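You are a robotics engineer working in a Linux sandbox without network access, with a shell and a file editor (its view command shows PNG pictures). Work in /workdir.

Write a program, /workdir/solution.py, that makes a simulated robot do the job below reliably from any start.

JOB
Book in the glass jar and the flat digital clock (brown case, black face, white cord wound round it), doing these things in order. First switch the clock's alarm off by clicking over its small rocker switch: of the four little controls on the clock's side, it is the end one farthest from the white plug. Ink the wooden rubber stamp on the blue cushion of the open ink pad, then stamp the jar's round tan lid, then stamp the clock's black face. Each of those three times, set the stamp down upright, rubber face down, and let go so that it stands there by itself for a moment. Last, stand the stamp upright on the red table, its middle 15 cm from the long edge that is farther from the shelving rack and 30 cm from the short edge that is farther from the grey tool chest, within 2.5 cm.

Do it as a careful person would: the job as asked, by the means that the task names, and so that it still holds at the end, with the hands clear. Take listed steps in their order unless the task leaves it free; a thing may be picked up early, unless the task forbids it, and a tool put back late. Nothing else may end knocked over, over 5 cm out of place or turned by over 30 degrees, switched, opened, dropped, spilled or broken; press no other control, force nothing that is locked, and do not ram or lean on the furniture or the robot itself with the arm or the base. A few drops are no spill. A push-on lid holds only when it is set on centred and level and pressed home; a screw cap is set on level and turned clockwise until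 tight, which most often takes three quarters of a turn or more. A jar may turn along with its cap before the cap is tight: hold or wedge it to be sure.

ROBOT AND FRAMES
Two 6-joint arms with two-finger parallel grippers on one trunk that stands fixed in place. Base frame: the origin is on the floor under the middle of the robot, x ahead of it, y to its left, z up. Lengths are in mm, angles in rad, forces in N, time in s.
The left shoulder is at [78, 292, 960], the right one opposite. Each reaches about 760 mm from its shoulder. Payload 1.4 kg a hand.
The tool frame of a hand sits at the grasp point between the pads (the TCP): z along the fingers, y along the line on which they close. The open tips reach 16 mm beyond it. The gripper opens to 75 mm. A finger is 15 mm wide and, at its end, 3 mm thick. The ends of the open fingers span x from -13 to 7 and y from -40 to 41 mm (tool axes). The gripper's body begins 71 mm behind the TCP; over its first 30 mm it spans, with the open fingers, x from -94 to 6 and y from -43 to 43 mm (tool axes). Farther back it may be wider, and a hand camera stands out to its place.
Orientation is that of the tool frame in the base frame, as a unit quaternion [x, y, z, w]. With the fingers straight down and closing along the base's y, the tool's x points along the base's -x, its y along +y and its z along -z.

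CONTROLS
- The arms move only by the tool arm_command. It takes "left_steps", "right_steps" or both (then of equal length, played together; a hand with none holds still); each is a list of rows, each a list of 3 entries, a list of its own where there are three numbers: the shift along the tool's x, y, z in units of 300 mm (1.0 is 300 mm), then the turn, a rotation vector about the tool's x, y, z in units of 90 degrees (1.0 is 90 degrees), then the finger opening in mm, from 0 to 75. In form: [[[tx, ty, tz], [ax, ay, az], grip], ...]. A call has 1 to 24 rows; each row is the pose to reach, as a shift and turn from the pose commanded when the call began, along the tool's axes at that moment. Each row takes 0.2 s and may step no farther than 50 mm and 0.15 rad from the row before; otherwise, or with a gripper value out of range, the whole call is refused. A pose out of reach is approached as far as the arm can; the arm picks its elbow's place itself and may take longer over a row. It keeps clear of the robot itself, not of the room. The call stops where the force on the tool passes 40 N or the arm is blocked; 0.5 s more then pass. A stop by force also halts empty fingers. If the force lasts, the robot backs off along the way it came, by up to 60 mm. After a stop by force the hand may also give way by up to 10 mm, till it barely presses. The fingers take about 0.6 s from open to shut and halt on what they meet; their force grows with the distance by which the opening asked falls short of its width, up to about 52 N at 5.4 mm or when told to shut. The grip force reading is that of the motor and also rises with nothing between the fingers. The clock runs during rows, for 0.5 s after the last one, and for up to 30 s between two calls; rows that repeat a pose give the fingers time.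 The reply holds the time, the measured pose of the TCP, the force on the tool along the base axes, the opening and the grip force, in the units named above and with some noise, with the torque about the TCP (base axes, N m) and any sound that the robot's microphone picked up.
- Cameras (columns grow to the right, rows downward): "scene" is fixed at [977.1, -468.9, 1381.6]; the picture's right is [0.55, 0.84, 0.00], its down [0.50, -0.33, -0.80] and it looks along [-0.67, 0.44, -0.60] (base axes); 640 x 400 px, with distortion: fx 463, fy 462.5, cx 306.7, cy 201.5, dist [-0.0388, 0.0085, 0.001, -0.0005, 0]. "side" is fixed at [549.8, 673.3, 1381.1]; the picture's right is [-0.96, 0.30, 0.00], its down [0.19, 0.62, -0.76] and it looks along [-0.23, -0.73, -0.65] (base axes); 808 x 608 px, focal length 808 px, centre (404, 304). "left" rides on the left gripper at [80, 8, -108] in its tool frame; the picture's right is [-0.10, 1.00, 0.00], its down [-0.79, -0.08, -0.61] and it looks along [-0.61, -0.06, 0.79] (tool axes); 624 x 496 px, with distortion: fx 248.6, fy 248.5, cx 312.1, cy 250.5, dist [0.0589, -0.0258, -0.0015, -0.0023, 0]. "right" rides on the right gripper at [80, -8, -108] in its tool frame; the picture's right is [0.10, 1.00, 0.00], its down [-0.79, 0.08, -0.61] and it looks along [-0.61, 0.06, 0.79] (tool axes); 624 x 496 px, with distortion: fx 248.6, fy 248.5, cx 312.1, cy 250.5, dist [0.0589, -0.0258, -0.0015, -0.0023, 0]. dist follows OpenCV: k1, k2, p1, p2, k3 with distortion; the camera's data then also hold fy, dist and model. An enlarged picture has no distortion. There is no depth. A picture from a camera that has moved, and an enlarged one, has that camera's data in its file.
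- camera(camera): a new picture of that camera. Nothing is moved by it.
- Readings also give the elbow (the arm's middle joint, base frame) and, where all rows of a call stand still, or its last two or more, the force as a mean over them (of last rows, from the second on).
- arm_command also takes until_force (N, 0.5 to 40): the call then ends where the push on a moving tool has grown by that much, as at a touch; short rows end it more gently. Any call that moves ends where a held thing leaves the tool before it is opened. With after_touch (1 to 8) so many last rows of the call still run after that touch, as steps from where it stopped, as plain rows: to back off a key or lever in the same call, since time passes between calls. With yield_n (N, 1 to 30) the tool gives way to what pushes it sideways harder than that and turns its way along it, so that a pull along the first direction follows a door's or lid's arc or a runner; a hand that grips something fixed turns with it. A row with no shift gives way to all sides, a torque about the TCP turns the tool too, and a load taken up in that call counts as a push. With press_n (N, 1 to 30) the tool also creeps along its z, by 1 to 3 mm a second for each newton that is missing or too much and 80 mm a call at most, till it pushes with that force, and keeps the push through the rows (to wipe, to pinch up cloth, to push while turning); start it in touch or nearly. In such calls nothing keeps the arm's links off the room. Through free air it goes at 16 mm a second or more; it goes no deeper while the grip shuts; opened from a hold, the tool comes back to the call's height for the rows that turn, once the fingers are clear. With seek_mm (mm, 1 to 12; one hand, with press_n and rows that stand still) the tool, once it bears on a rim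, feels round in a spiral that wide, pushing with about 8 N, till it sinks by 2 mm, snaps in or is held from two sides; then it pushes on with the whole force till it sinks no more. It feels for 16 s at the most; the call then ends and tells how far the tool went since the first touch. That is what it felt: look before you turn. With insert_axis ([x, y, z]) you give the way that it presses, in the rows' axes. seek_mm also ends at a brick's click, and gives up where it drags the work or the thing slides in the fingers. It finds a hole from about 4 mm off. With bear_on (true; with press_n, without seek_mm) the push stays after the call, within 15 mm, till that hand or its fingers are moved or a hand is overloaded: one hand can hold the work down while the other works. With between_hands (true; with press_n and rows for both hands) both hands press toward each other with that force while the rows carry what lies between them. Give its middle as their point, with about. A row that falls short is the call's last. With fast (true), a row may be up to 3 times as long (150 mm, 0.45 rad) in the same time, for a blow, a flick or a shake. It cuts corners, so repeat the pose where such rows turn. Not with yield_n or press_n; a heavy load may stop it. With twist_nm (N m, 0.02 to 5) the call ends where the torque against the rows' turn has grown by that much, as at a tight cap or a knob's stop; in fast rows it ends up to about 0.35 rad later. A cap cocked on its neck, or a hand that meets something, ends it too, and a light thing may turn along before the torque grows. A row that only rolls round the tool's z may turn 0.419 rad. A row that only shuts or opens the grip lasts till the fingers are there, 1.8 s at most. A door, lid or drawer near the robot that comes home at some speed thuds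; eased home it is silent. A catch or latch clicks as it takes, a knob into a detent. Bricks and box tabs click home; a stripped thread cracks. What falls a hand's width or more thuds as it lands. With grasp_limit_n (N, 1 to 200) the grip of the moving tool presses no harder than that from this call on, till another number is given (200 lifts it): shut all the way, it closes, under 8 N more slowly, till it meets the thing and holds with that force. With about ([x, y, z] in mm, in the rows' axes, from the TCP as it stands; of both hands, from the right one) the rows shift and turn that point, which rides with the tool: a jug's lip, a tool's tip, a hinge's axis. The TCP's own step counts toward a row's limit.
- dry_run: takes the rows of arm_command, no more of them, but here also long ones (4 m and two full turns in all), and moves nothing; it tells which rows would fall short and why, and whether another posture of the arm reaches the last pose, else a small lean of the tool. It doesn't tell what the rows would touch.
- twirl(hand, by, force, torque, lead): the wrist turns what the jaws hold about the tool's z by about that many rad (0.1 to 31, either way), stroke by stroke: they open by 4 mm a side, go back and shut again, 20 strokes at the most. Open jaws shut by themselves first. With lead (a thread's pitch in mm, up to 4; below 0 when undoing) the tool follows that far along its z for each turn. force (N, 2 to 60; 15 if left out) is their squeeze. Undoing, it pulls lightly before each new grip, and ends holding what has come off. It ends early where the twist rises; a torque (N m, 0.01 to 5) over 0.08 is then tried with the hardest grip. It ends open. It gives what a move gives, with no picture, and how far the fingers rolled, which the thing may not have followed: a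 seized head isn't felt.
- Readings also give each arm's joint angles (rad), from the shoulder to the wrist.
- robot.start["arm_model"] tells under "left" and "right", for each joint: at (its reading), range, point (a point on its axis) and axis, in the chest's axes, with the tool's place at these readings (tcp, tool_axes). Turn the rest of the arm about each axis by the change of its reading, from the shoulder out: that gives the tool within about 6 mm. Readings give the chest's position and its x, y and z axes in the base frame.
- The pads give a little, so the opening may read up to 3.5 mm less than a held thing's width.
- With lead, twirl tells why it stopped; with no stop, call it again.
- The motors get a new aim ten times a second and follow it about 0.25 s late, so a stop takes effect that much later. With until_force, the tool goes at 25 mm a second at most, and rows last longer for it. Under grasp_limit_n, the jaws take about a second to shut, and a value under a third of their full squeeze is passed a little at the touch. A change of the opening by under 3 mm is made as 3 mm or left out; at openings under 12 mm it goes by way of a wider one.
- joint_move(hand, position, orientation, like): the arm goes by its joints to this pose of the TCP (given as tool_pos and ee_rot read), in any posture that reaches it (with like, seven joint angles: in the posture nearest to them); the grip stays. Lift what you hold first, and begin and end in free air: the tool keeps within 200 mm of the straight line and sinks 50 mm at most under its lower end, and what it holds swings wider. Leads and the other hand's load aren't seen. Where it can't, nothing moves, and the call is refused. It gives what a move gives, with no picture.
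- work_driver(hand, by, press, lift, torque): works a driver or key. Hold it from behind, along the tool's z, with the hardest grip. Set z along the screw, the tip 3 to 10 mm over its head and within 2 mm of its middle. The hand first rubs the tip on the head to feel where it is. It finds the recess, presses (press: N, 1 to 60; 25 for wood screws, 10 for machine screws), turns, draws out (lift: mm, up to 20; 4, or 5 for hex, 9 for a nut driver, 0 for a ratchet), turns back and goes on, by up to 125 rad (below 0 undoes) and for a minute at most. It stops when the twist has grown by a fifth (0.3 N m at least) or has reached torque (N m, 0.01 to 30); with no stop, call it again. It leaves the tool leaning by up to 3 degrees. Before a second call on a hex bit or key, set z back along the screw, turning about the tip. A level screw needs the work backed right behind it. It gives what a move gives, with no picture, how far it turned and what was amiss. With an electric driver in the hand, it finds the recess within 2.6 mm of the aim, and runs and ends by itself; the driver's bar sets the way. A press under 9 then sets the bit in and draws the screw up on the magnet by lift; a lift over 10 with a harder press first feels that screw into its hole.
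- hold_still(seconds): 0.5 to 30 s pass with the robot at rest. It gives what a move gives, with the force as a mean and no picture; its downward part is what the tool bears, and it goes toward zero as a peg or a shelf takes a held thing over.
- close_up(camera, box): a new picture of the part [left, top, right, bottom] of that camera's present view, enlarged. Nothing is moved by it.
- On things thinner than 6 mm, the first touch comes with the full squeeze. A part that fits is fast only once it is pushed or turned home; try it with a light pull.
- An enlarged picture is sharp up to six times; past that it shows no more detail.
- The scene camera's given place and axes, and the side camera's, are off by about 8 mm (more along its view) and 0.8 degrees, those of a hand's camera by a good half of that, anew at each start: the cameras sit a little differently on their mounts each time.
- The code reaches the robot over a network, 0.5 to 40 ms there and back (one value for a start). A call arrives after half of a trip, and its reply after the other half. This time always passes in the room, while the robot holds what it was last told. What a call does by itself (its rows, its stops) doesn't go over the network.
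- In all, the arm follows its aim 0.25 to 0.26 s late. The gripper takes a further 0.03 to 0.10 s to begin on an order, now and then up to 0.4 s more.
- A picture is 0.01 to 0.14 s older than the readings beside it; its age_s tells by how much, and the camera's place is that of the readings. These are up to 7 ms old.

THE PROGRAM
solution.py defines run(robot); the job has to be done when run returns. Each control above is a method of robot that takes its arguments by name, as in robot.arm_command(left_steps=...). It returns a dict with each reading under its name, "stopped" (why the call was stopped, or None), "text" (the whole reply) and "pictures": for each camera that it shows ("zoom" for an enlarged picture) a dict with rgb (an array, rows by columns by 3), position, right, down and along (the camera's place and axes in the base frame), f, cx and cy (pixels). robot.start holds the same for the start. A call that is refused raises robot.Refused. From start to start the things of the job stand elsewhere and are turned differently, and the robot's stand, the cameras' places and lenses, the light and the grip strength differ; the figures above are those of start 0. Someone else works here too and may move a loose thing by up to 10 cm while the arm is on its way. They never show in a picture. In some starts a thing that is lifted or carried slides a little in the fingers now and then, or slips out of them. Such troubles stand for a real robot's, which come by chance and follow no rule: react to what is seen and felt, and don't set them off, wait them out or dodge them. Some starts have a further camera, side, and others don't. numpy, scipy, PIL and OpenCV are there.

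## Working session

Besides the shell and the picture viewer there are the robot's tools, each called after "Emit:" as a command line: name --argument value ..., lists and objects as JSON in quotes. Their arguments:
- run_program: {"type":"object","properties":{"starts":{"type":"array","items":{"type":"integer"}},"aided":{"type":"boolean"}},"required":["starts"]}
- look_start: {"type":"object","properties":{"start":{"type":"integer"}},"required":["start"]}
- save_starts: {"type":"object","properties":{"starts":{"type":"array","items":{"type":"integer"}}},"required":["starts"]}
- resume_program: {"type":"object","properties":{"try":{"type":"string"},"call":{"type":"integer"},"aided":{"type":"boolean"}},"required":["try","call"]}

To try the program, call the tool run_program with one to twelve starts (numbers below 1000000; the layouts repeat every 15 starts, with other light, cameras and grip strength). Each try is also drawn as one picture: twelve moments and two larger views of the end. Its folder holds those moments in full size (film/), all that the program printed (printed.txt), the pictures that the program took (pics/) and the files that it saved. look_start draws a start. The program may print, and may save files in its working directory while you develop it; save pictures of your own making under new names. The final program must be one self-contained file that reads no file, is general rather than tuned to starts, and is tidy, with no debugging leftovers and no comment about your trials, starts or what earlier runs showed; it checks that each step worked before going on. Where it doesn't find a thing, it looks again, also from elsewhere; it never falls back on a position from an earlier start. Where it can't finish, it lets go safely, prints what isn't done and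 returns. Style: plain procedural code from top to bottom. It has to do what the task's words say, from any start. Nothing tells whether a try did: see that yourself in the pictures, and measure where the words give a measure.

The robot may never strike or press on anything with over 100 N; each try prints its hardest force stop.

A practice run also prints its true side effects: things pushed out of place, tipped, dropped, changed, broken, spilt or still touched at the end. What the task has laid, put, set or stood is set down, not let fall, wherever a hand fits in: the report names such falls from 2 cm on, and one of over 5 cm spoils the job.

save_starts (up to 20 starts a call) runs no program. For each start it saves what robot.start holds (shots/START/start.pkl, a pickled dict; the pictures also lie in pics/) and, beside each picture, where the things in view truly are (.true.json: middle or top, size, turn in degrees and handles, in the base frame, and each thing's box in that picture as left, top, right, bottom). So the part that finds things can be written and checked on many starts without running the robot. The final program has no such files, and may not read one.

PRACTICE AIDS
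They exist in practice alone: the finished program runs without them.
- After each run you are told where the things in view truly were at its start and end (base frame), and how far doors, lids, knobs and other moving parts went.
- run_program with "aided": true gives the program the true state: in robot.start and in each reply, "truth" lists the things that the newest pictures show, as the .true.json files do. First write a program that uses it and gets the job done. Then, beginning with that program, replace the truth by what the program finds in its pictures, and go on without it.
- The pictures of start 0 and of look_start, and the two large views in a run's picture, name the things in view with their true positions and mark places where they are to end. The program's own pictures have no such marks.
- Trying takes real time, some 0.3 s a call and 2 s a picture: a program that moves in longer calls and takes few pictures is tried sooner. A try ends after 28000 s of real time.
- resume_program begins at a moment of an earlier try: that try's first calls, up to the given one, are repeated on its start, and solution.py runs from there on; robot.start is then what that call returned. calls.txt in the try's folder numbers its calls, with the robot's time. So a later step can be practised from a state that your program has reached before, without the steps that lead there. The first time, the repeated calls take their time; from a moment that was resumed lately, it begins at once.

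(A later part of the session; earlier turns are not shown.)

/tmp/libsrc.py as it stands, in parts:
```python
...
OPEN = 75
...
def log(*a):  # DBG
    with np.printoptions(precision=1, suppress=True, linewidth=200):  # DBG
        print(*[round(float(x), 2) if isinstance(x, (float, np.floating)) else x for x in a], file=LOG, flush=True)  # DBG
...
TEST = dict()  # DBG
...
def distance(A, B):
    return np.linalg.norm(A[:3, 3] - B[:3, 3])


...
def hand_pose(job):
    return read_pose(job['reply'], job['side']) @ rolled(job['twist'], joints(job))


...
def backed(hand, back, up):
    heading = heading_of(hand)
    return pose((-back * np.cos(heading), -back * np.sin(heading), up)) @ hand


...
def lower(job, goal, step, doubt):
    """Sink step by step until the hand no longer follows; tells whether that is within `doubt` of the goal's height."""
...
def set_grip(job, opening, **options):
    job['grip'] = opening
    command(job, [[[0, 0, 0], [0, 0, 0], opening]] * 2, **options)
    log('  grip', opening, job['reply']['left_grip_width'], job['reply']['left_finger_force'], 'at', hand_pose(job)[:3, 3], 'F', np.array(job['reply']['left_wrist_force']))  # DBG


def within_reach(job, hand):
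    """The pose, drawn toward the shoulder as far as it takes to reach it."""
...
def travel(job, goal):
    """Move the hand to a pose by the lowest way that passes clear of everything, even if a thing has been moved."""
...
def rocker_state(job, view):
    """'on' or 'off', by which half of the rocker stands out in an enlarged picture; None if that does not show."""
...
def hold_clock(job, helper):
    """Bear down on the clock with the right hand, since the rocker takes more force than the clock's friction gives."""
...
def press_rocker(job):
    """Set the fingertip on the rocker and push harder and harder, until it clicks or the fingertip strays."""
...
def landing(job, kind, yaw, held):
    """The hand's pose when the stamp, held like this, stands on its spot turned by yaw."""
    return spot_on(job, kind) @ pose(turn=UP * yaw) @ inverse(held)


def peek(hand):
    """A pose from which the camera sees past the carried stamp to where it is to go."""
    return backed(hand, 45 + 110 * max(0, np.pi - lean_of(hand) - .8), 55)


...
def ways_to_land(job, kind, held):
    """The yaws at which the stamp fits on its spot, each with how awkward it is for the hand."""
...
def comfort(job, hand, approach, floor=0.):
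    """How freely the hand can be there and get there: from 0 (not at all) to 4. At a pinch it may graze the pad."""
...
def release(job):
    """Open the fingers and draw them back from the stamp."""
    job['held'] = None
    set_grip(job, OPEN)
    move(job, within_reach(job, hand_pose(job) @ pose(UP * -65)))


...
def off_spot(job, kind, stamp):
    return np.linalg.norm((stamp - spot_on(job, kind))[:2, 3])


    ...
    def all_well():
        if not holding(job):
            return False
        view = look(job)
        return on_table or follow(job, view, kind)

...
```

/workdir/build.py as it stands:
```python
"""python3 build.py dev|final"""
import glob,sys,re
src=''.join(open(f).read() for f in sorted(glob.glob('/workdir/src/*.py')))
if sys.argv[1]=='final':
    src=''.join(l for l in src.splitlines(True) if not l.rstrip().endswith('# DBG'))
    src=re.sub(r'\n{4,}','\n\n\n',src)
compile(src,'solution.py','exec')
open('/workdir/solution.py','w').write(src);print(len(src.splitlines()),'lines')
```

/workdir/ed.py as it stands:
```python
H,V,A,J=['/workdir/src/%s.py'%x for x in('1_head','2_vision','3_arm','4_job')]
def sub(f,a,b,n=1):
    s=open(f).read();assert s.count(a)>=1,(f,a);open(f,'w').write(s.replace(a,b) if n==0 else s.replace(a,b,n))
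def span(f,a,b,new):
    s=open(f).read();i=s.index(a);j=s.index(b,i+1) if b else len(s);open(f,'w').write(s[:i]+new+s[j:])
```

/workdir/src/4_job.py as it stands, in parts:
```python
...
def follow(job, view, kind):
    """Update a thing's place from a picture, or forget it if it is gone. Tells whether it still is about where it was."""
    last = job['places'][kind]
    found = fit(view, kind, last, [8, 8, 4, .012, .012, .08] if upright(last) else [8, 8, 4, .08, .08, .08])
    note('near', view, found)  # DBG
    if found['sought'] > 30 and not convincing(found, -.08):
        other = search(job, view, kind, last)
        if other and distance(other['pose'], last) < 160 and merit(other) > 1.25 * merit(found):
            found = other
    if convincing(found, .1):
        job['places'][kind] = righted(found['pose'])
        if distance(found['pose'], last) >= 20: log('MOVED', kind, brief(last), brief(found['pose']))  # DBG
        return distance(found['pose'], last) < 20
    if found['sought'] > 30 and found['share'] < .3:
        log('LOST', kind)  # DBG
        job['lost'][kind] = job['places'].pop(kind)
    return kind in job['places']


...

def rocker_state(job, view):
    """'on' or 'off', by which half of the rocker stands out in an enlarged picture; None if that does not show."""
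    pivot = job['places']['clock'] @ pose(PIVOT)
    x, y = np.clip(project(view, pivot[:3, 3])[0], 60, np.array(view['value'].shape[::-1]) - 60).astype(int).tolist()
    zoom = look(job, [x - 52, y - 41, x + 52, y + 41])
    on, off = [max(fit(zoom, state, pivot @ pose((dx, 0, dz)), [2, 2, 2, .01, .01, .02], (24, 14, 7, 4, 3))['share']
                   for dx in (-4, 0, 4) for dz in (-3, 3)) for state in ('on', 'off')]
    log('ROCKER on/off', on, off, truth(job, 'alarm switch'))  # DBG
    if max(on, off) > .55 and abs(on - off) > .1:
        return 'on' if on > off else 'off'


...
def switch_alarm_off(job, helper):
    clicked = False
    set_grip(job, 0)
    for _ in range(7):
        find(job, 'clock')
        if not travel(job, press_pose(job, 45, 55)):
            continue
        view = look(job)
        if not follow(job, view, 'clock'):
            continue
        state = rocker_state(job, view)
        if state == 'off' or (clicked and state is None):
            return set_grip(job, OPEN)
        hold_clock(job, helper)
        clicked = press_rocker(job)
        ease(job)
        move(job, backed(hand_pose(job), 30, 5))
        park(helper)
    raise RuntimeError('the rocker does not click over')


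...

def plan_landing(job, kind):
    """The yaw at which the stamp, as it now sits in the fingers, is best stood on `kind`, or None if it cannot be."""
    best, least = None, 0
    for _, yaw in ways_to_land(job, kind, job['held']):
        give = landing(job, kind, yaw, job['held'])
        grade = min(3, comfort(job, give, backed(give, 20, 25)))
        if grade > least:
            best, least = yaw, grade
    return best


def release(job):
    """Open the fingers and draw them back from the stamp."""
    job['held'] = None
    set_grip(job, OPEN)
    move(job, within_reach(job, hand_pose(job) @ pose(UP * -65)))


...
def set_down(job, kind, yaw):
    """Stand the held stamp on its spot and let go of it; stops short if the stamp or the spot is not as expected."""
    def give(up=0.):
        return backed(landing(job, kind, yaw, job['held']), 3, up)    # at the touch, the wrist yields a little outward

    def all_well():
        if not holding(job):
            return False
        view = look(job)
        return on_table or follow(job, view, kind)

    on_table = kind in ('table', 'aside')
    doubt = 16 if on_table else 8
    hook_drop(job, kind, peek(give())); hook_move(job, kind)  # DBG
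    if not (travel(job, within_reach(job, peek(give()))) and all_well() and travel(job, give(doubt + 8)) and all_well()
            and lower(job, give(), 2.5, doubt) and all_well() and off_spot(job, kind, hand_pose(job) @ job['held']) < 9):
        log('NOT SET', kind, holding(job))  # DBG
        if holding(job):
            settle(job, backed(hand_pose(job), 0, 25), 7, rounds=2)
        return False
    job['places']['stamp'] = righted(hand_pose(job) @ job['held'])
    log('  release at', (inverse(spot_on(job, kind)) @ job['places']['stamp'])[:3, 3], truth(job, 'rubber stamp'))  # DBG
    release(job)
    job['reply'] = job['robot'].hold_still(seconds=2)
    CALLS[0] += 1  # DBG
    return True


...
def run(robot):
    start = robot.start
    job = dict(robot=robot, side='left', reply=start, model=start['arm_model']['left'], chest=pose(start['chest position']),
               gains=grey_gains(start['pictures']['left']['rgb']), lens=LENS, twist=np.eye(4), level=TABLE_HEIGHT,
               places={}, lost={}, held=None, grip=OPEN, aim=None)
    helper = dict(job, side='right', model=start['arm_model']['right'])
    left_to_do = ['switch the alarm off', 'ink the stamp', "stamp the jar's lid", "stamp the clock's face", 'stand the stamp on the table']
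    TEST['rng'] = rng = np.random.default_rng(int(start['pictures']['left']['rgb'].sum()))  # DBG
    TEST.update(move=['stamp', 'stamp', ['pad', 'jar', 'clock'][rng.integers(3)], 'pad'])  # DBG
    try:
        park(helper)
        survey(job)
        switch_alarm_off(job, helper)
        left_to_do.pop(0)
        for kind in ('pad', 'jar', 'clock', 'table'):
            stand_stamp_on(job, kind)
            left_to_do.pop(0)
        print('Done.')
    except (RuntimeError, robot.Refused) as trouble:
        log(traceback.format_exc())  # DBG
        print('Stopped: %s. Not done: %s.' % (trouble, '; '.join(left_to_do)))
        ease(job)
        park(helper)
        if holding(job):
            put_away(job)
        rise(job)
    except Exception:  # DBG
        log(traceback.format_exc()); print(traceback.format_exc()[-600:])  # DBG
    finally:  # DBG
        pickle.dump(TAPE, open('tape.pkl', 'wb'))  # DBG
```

```bash
cd /workdir && cat > p.py <<'EOF'
from ed import *
span(J,"def plan_landing(job, kind):","def release(",'''def landing_grade(job, kind, yaw):
    give = landing(job, kind, yaw, job['held'])
    return min(3, comfort(job, give, backed(give, 20, 25)))


def plan_landing(job, kind):
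    """The yaw at which the stamp, as it now sits in the fingers, is best stood on `kind`, or None if it cannot be."""
    grade, yaw = max(((landing_grade(job, kind, yaw), yaw) for _, yaw in ways_to_land(job, kind, job['held'])), key=lambda way: way[0])
    return yaw if grade else None


''')
sub(J,'''    if not (travel(job, within_reach(job, peek(give()))) and all_well() and travel(job, give(doubt + 8)) and all_well()
            and lower(job, give(), 2.5, doubt) and all_well() and off_spot(job, kind, hand_pose(job) @ job['held']) < 9):
''','''    if not (travel(job, within_reach(job, peek(give()))) and all_well() and landing_grade(job, kind, yaw)
            and travel(job, give(doubt + 8)) and all_well()
            and lower(job, give(), 2.5, doubt) and all_well() and off_spot(job, kind, hand_pose(job) @ job['held']) < 9):
''')
sub(J,"        return distance(found['pose'], last) < 20\n","        return distance(found['pose'], last) < 20 and found['pose'][:3, 0] @ last[:3, 0] > .9\n")
sub(J,'''def rocker_state(job, view):
    """'on' or 'off', by which half of the rocker stands out in an enlarged picture; None if that does not show."""
''','''def looks_on(job, view):
    """How much better (-1 to 1) an enlarged picture of the rocker suits its 'on' shape than its 'off' shape."""
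''')
sub(J,'''    if max(on, off) > .55 and abs(on - off) > .1:
        return 'on' if on > off else 'off'
''','''    return on - off
''')
sub(J,'''    clicked = False
    set_grip(job, 0)
''','''    off_below = -.15
    set_grip(job, 0)
''')
sub(J,'''        state = rocker_state(job, view)
        if state == 'off' or (clicked and state is None):
            return set_grip(job, OPEN)
        hold_clock(job, helper)
        clicked = press_rocker(job)
''','''        if looks_on(job, view) < off_below:
            return set_grip(job, OPEN)
        hold_clock(job, helper)
        clicked = press_rocker(job)
        off_below = max(off_below, .12 if clicked else -.03)    # a push, and more so a click, makes up for an unclear picture
''')
sub(J,"    except (RuntimeError, robot.Refused) as trouble:\n","    except Exception as trouble:\n")
sub(J,"""    except Exception:  # DBG
        log(traceback.format_exc()); print(traceback.format_exc()[-600:])  # DBG
""","")
sub(J,"    TEST.update(move=['stamp', 'stamp', ['pad', 'jar', 'clock'][rng.integers(3)], 'pad'])  # DBG\n","    TEST.update(drop=['pad', 'jar', 'clock', 'table'][rng.integers(4)])  # DBG\n")
EOF
python3 p.py && python3 build.py dev
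```

```text
1167 lines
```

Emit:
run_program --starts '[20,21,28,29,33]' --aided true

```text
start 20: the program ran to its end; ended at 490 s after 282 calls; force stops 0; side effects: none; picture: runs/021_start20/film.png
truly, at the start (base frame, mm): alarm switch middle [505.0, -65.0, 786.0], turned to 12.0 degrees (shut -12.0, open 12.0); rubber stamp middle [530.0, 177.0, 799.0], turned -135.0 degrees; ink pad top [411.0, 63.0, 774.0], turned -15.0 degrees; lid middle [643.0, 205.0, 837.0], turned -135.0 degrees; digital clock middle [621.0, -126.0, 785.0], turned -135.0 degrees; red table top [1150.0, 421.0, 760.0], turned -135.0 degrees; ink pad middle [420.0, 97.0, 768.0], turned -15.0 degrees; frosted glass jar middle [643.0, 205.0, 797.0], turned -135.0 degrees; hour button middle [572.0, 1.0, 786.0], slid to -0.0 (shut 0.0, open 2.0); minute button middle [548.0, -23.0, 786.0], slid to -0.0 (shut 0.0, open 2.0); alarm set button middle [528.0, -43.0, 786.0], slid to -0.0 (shut 0.0, open 2.0); clock plug middle [579.0, -27.0, 814.0], turned -42.0 degrees; number 6 strip outlet middle [652.0, 42.0, 789.0], slid to -0.0 (shut 0.0, open 0.0); number 5 strip outlet middle [694.0, 99.0, 789.0], slid to -0.0 (shut 0.0, open 0.0)
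truly, at the end (base frame, mm): alarm switch middle [505.0, -65.0, 786.0], turned to -12.0 degrees (shut -12.0, open 12.0); rubber stamp middle [560.0, 292.0, 799.0], turned -100.0 degrees; ink pad top [411.0, 63.0, 774.0], turned -15.0 degrees; lid middle [643.0, 205.0, 837.0], turned -135.0 degrees; digital clock middle [621.0, -126.0, 785.0], turned -135.0 degrees; red table top [1150.0, 421.0, 760.0], turned -135.0 degrees; ink pad middle [420.0, 98.0, 768.0], turned -15.0 degrees; frosted glass jar middle [643.0, 205.0, 797.0], turned -135.0 degrees; hour button middle [572.0, 1.0, 786.0], slid to -0.0 (shut 0.0, open 2.0); minute button middle [548.0, -23.0, 786.0], slid to -0.0 (shut 0.0, open 2.0); clock plug middle [579.0, -27.0, 814.0], turned -42.0 degrees; alarm set button middle [528.0, -43.0, 786.0], slid to -0.0 (shut 0.0, open 2.0); number 6 strip outlet middle [652.0, 42.0, 789.0], slid to -0.0 (shut 0.0, open 0.0); number 5 strip outlet middle [694.0, 99.0, 789.0], slid to -0.0 (shut 0.0, open 0.0); number 4 strip outlet middle [737.0, 157.0, 789.0], slid to -0.0 (shut 0.0, open 0.0); power strip middle [719.0, 84.0, 779.0], turned -127.0 degrees
truly, parts that move: alarm switch turns from -12 (shut) to 12 (open) degrees: 12 at the start, -12 to 12 on the way, -12 at the end; hour button slides from 0 (shut) to 2 (open) mm: -0 at the start, -0 to -0 on the way, -0 at the end; minute button slides from 0 (shut) to 2 (open) mm: -0 at the start, -0 to -0 on the way, -0 at the end; alarm set button slides from 0 (shut) to 2 (open) mm: -0 at the start, -0 to -0 on the way, -0 at the end; number 6 strip outlet slides from 0 (shut) to 0 (open) mm: -0 at the start, -0 to -0 on the way, -0 at the end; number 5 strip outlet slides from 0 (shut) to 0 (open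) mm: -0 at the start, -0 to -0 on the way, -0 at the end; number 3 strip outlet slides from 0 (shut) to 0 (open) mm: -0 at the start, -0 to -0 on the way, -0 at the end; flash rate dial turns from 0 (shut) to 270 (open) degrees: 0 at the start, 0 to 0 on the way, 0 at the end
Done.

start 21: the program ran to its end; ended at 443 s after 261 calls; force stops 0; side effects: none; picture: runs/021_start21/film.png
truly, at the start (base frame, mm): alarm switch middle [469.0, -100.0, 786.0], turned to 12.0 degrees (shut -12.0, open 12.0); rubber stamp middle [495.0, 142.0, 799.0], turned -135.0 degrees; ink pad top [344.0, 60.0, 774.0], turned -45.0 degrees; lid middle [608.0, 170.0, 837.0], turned -135.0 degrees; digital clock middle [586.0, -161.0, 785.0], turned -135.0 degrees; red table top [1115.0, 386.0, 760.0], turned -135.0 degrees; ink pad middle [370.0, 85.0, 768.0], turned -45.0 degrees; alarm set button middle [493.0, -78.0, 786.0], slid to -0.0 (shut 0.0, open 2.0); frosted glass jar middle [608.0, 170.0, 797.0], turned -135.0 degrees; clock plug middle [544.0, -62.0, 814.0], turned -42.0 degrees; number 6 strip outlet middle [616.0, 7.0, 789.0], slid to -0.0 (shut 0.0, open 0.0); number 5 strip outlet middle [659.0, 64.0, 789.0], slid to -0.0 (shut 0.0, open 0.0)
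truly, at the end (base frame, mm): alarm switch middle [470.0, -100.0, 786.0], turned to -12.0 degrees (shut -12.0, open 12.0); rubber stamp middle [521.0, 260.0, 799.0], turned 80.0 degrees; ink pad top [344.0, 60.0, 774.0], turned -45.0 degrees; lid middle [608.0, 170.0, 837.0], turned -135.0 degrees; digital clock middle [586.0, -161.0, 785.0], turned -135.0 degrees; red table top [1115.0, 386.0, 760.0], turned -135.0 degrees; ink pad middle [369.0, 85.0, 768.0], turned -45.0 degrees; frosted glass jar middle [608.0, 170.0, 797.0], turned -135.0 degrees; hour button middle [537.0, -35.0, 786.0], slid to -0.0 (shut 0.0, open 2.0); minute button middle [513.0, -59.0, 786.0], slid to -0.0 (shut 0.0, open 2.0); clock plug middle [544.0, -62.0, 814.0], turned -42.0 degrees; alarm set button middle [493.0, -78.0, 786.0], slid to -0.0 (shut 0.0, open 2.0); number 6 strip outlet middle [616.0, 7.0, 789.0], slid to -0.0 (shut 0.0, open 0.0); number 5 strip outlet middle [659.0, 64.0, 789.0], slid to -0.0 (shut 0.0, open 0.0); number 4 strip outlet middle [702.0, 121.0, 789.0], slid to -0.0 (shut 0.0, open 0.0); power strip middle [684.0, 49.0, 779.0], turned -127.0 degrees
truly, parts that move: alarm switch turns from -12 (shut) to 12 (open) degrees: 12 at the start, -12 to 12 on the way, -12 at the end; alarm set button slides from 0 (shut) to 2 (open) mm: -0 at the start, -0 to -0 on the way, -0 at the end; number 6 strip outlet slides from 0 (shut) to 0 (open) mm: -0 at the start, -0 to -0 on the way, -0 at the end; number 5 strip outlet slides from 0 (shut) to 0 (open) mm: -0 at the start, -0 to -0 on the way, -0 at the end; number 3 strip outlet slides from 0 (shut) to 0 (open) mm: -0 at the start, -0 to -0 on the way, -0 at the end; number 4 strip outlet slides from 0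 (shut) to 0 (open) mm: -0 at the start, -0 to -0 on the way, -0 at the end; hour button slides from 0 (shut) to 2 (open) mm: -0 at the start, -0 to -0 on the way, -0 at the end; minute button slides from 0 (shut) to 2 (open) mm: -0 at the start, -0 to -0 on the way, -0 at the end
Done.

start 28: the program ran to its end; ended at 282 s after 154 calls; force stops 0; side effects: stamp tipped; stamp on the floor; stamp was dropped, not set down; picture: runs/021_start28/film.png
truly, at the start (base frame, mm): alarm switch middle [434.0, -136.0, 786.0], turned to 12.0 degrees (shut -12.0, open 12.0); rubber stamp middle [460.0, 106.0, 799.0], turned -135.0 degrees; ink pad top [328.0, 78.0, 774.0], turned -166.0 degrees; lid middle [573.0, 134.0, 837.0], turned -135.0 degrees; digital clock middle [551.0, -196.0, 785.0], turned -135.0 degrees; red table top [1079.0, 351.0, 760.0], turned -135.0 degrees; ink pad middle [337.0, 43.0, 768.0], turned -166.0 degrees; frosted glass jar middle [573.0, 134.0, 797.0], turned -135.0 degrees; hour button middle [502.0, -70.0, 786.0], slid to -0.0 (shut 0.0, open 2.0); minute button middle [477.0, -94.0, 786.0], slid to -0.0 (shut 0.0, open 2.0); clock plug middle [509.0, -97.0, 814.0], turned -42.0 degrees; alarm set button middle [457.0, -113.0, 786.0], slid to -0.0 (shut 0.0, open 2.0); number 6 strip outlet middle [581.0, -29.0, 789.0], slid to -0.0 (shut 0.0, open 0.0); number 5 strip outlet middle [624.0, 29.0, 789.0], slid to -0.0 (shut 0.0, open 0.0); clock cord middle [527.0, -176.0, 792.0]
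truly, at the end (base frame, mm): alarm switch middle [434.0, -136.0, 786.0], turned to -12.0 degrees (shut -12.0, open 12.0); rubber stamp middle [146.0, -134.0, 68.0], turned 103.0 degrees; ink pad top [328.0, 78.0, 774.0], turned -166.0 degrees; lid middle [573.0, 134.0, 837.0], turned -135.0 degrees; digital clock middle [551.0, -196.0, 785.0], turned -135.0 degrees; red table top [1079.0, 351.0, 760.0], turned -135.0 degrees; ink pad middle [337.0, 43.0, 768.0], turned -166.0 degrees; clock plug middle [508.0, -97.0, 814.0], turned -42.0 degrees; minute button middle [477.0, -94.0, 786.0], slid to -0.0 (shut 0.0, open 2.0); hour button middle [501.0, -70.0, 786.0], slid to -0.0 (shut 0.0, open 2.0); alarm set button middle [457.0, -114.0, 786.0], slid to -0.0 (shut 0.0, open 2.0); number 6 strip outlet middle [581.0, -29.0, 789.0], slid to -0.0 (shut 0.0, open 0.0); frosted glass jar middle [573.0, 134.0, 797.0], turned -135.0 degrees; clock cord middle [527.0, -176.0, 792.0]; number 5 strip outlet middle [624.0, 29.0, 789.0], slid to -0.0 (shut 0.0, open 0.0); number 3 strip outlet middle [628.0, -63.0, 789.0], slid to -0.0 (shut 0.0, open 0.0)
truly, parts that move: alarm switch turns from -12 (shut) to 12 (open) degrees: 12 at the start, -12 to 12 on the way, -12 at the end; hour button slides from 0 (shut) to 2 (open) mm: -0 at the start, -0 to -0 on the way, -0 at the end; minute button slides from 0 (shut) to 2 (open) mm: -0 at the start, -0 to -0 on the way, -0 at the end; alarm set button slides from 0 (shut) to 2 (open) mm: -0 at the start, -0 to -0 on the way, -0 at the end; number 6 strip outlet slides from 0 (shut) to 0 (open) mm: -0 at the start, -0 to -0 on the way, -0 at the end; number 5 strip outlet slides from 0 (shut) to 0 (open) mm: -0 at the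 start, -0 to -0 on the way, -0 at the end; number 4 strip outlet slides from 0 (shut) to 0 (open) mm: -0 at the start, -0 to -0 on the way, -0 at the end; number 3 strip outlet slides from 0 (shut) to 0 (open) mm: -0 at the start, -0 to -0 on the way, -0 at the end
Stopped: the stamp is nowhere to be seen. Not done: stamp the clock's face; stand the stamp on the table.

start 29: the program ran to its end; ended at 424 s after 252 calls; force stops 0; side effects: none; picture: runs/021_start29/film.png
truly, at the start (base frame, mm): alarm switch middle [469.0, -100.0, 786.0], turned to 12.0 degrees (shut -12.0, open 12.0); rubber stamp middle [495.0, 142.0, 799.0], turned -135.0 degrees; ink pad top [443.0, 53.0, 774.0], turned 148.0 degrees; lid middle [608.0, 170.0, 837.0], turned -135.0 degrees; digital clock middle [586.0, -161.0, 785.0], turned -135.0 degrees; red table top [1115.0, 386.0, 760.0], turned -135.0 degrees; ink pad middle [424.0, 22.0, 768.0], turned 148.0 degrees; frosted glass jar middle [608.0, 170.0, 797.0], turned -135.0 degrees; alarm set button middle [493.0, -78.0, 786.0], slid to -0.0 (shut 0.0, open 2.0); clock plug middle [544.0, -62.0, 814.0], turned -42.0 degrees; number 6 strip outlet middle [616.0, 7.0, 789.0], slid to -0.0 (shut 0.0, open 0.0); number 5 strip outlet middle [659.0, 64.0, 789.0], slid to -0.0 (shut 0.0, open 0.0)
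truly, at the end (base frame, mm): alarm switch middle [470.0, -100.0, 786.0], turned to -12.0 degrees (shut -12.0, open 12.0); rubber stamp middle [526.0, 253.0, 799.0], turned -100.0 degrees; ink pad top [443.0, 53.0, 774.0], turned 148.0 degrees; lid middle [608.0, 170.0, 837.0], turned -135.0 degrees; digital clock middle [586.0, -161.0, 785.0], turned -135.0 degrees; red table top [1115.0, 386.0, 760.0], turned -135.0 degrees; ink pad middle [424.0, 22.0, 768.0], turned 148.0 degrees; frosted glass jar middle [608.0, 170.0, 797.0], turned -135.0 degrees; hour button middle [537.0, -35.0, 786.0], slid to -0.0 (shut 0.0, open 2.0); minute button middle [513.0, -59.0, 786.0], slid to -0.0 (shut 0.0, open 2.0); clock plug middle [544.0, -62.0, 814.0], turned -42.0 degrees; alarm set button middle [493.0, -78.0, 786.0], slid to -0.0 (shut 0.0, open 2.0); number 6 strip outlet middle [616.0, 7.0, 789.0], slid to -0.0 (shut 0.0, open 0.0); number 5 strip outlet middle [659.0, 64.0, 789.0], slid to -0.0 (shut 0.0, open 0.0); number 4 strip outlet middle [702.0, 121.0, 789.0], slid to -0.0 (shut 0.0, open 0.0); power strip middle [684.0, 49.0, 779.0], turned -127.0 degrees
truly, parts that move: alarm switch turns from -12 (shut) to 12 (open) degrees: 12 at the start, -12 to 12 on the way, -12 at the end; alarm set button slides from 0 (shut) to 2 (open) mm: -0 at the start, -0 to -0 on the way, -0 at the end; number 6 strip outlet slides from 0 (shut) to 0 (open) mm: -0 at the start, -0 to -0 on the way, -0 at the end; number 5 strip outlet slides from 0 (shut) to 0 (open) mm: -0 at the start, -0 to -0 on the way, -0 at the end; number 3 strip outlet slides from 0 (shut) to 0 (open) mm: -0 at the start, -0 to -0 on the way, -0 at the end; number 4 strip outlet slides from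 0 (shut) to 0 (open) mm: -0 at the start, -0 to -0 on the way, -0 at the end; hour button slides from 0 (shut) to 2 (open) mm: -0 at the start, -0 to -0 on the way, -0 at the end; minute button slides from 0 (shut) to 2 (open) mm: -0 at the start, -0 to -0 on the way, -0 at the end
Done.

start 33: the program ran to its end; ended at 440 s after 246 calls; force stops 0; side effects: none; picture: runs/021_start33/film.png
truly, at the start (base frame, mm): alarm switch middle [505.0, -136.0, 786.0], turned to 12.0 degrees (shut -12.0, open 12.0); rubber stamp middle [530.0, 106.0, 799.0], turned -135.0 degrees; ink pad top [425.0, 18.0, 774.0], turned -138.0 degrees; lid middle [643.0, 134.0, 837.0], turned -135.0 degrees; digital clock middle [621.0, -196.0, 785.0], turned -135.0 degrees; red table top [1150.0, 351.0, 760.0], turned -135.0 degrees; ink pad middle [449.0, -9.0, 768.0], turned -138.0 degrees; alarm set button middle [528.0, -113.0, 786.0], slid to -0.0 (shut 0.0, open 2.0); minute button middle [548.0, -94.0, 786.0], slid to -0.0 (shut 0.0, open 2.0); hour button middle [572.0, -70.0, 786.0], slid to -0.0 (shut 0.0, open 2.0); frosted glass jar middle [643.0, 134.0, 797.0], turned -135.0 degrees; clock plug middle [579.0, -97.0, 814.0], turned -42.0 degrees; number 6 strip outlet middle [652.0, -29.0, 789.0], slid to -0.0 (shut 0.0, open 0.0)
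truly, at the end (base frame, mm): alarm switch middle [505.0, -135.0, 786.0], turned to -12.0 degrees (shut -12.0, open 12.0); rubber stamp middle [557.0, 231.0, 799.0], turned 80.0 degrees; ink pad top [423.0, 15.0, 774.0], turned -137.0 degrees; lid middle [643.0, 134.0, 837.0], turned -135.0 degrees; digital clock middle [621.0, -196.0, 785.0], turned -135.0 degrees; red table top [1150.0, 351.0, 760.0], turned -135.0 degrees; ink pad middle [447.0, -11.0, 768.0], turned -137.0 degrees; frosted glass jar middle [643.0, 134.0, 797.0], turned -135.0 degrees; hour button middle [572.0, -70.0, 786.0], slid to -0.0 (shut 0.0, open 2.0); minute button middle [548.0, -94.0, 786.0], slid to -0.0 (shut 0.0, open 2.0); clock plug middle [579.0, -97.0, 814.0], turned -42.0 degrees; alarm set button middle [528.0, -114.0, 786.0], slid to -0.0 (shut 0.0, open 2.0); number 6 strip outlet middle [652.0, -29.0, 789.0], slid to -0.0 (shut 0.0, open 0.0); number 5 strip outlet middle [694.0, 29.0, 789.0], slid to -0.0 (shut 0.0, open 0.0); number 4 strip outlet middle [737.0, 86.0, 789.0], slid to -0.0 (shut 0.0, open 0.0); power strip middle [719.0, 14.0, 779.0], turned -127.0 degrees
truly, parts that move: alarm switch turns from -12 (shut) to 12 (open) degrees: 12 at the start, -12 to 12 on the way, -12 at the end; alarm set button slides from 0 (shut) to 2 (open) mm: -0 at the start, -0 to -0 on the way, -0 at the end; minute button slides from 0 (shut) to 2 (open) mm: -0 at the start, -0 to -0 on the way, -0 at the end; hour button slides from 0 (shut) to 2 (open) mm: -0 at the start, -0 to -0 on the way, -0 at the end; number 6 strip outlet slides from 0 (shut) to 0 (open) mm: -0 at the start, -0 to -0 on the way, -0 at the end; number 5 strip outlet slides from 0 (shut) to 0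 (open) mm: -0 at the start, -0 to -0 on the way, -0 at the end; number 3 strip outlet slides from 0 (shut) to 0 (open) mm: -0 at the start, -0 to -0 on the way, -0 at the end; number 4 strip outlet slides from 0 (shut) to 0 (open) mm: -0 at the start, -0 to -0 on the way, -0 at the end
Done.
```

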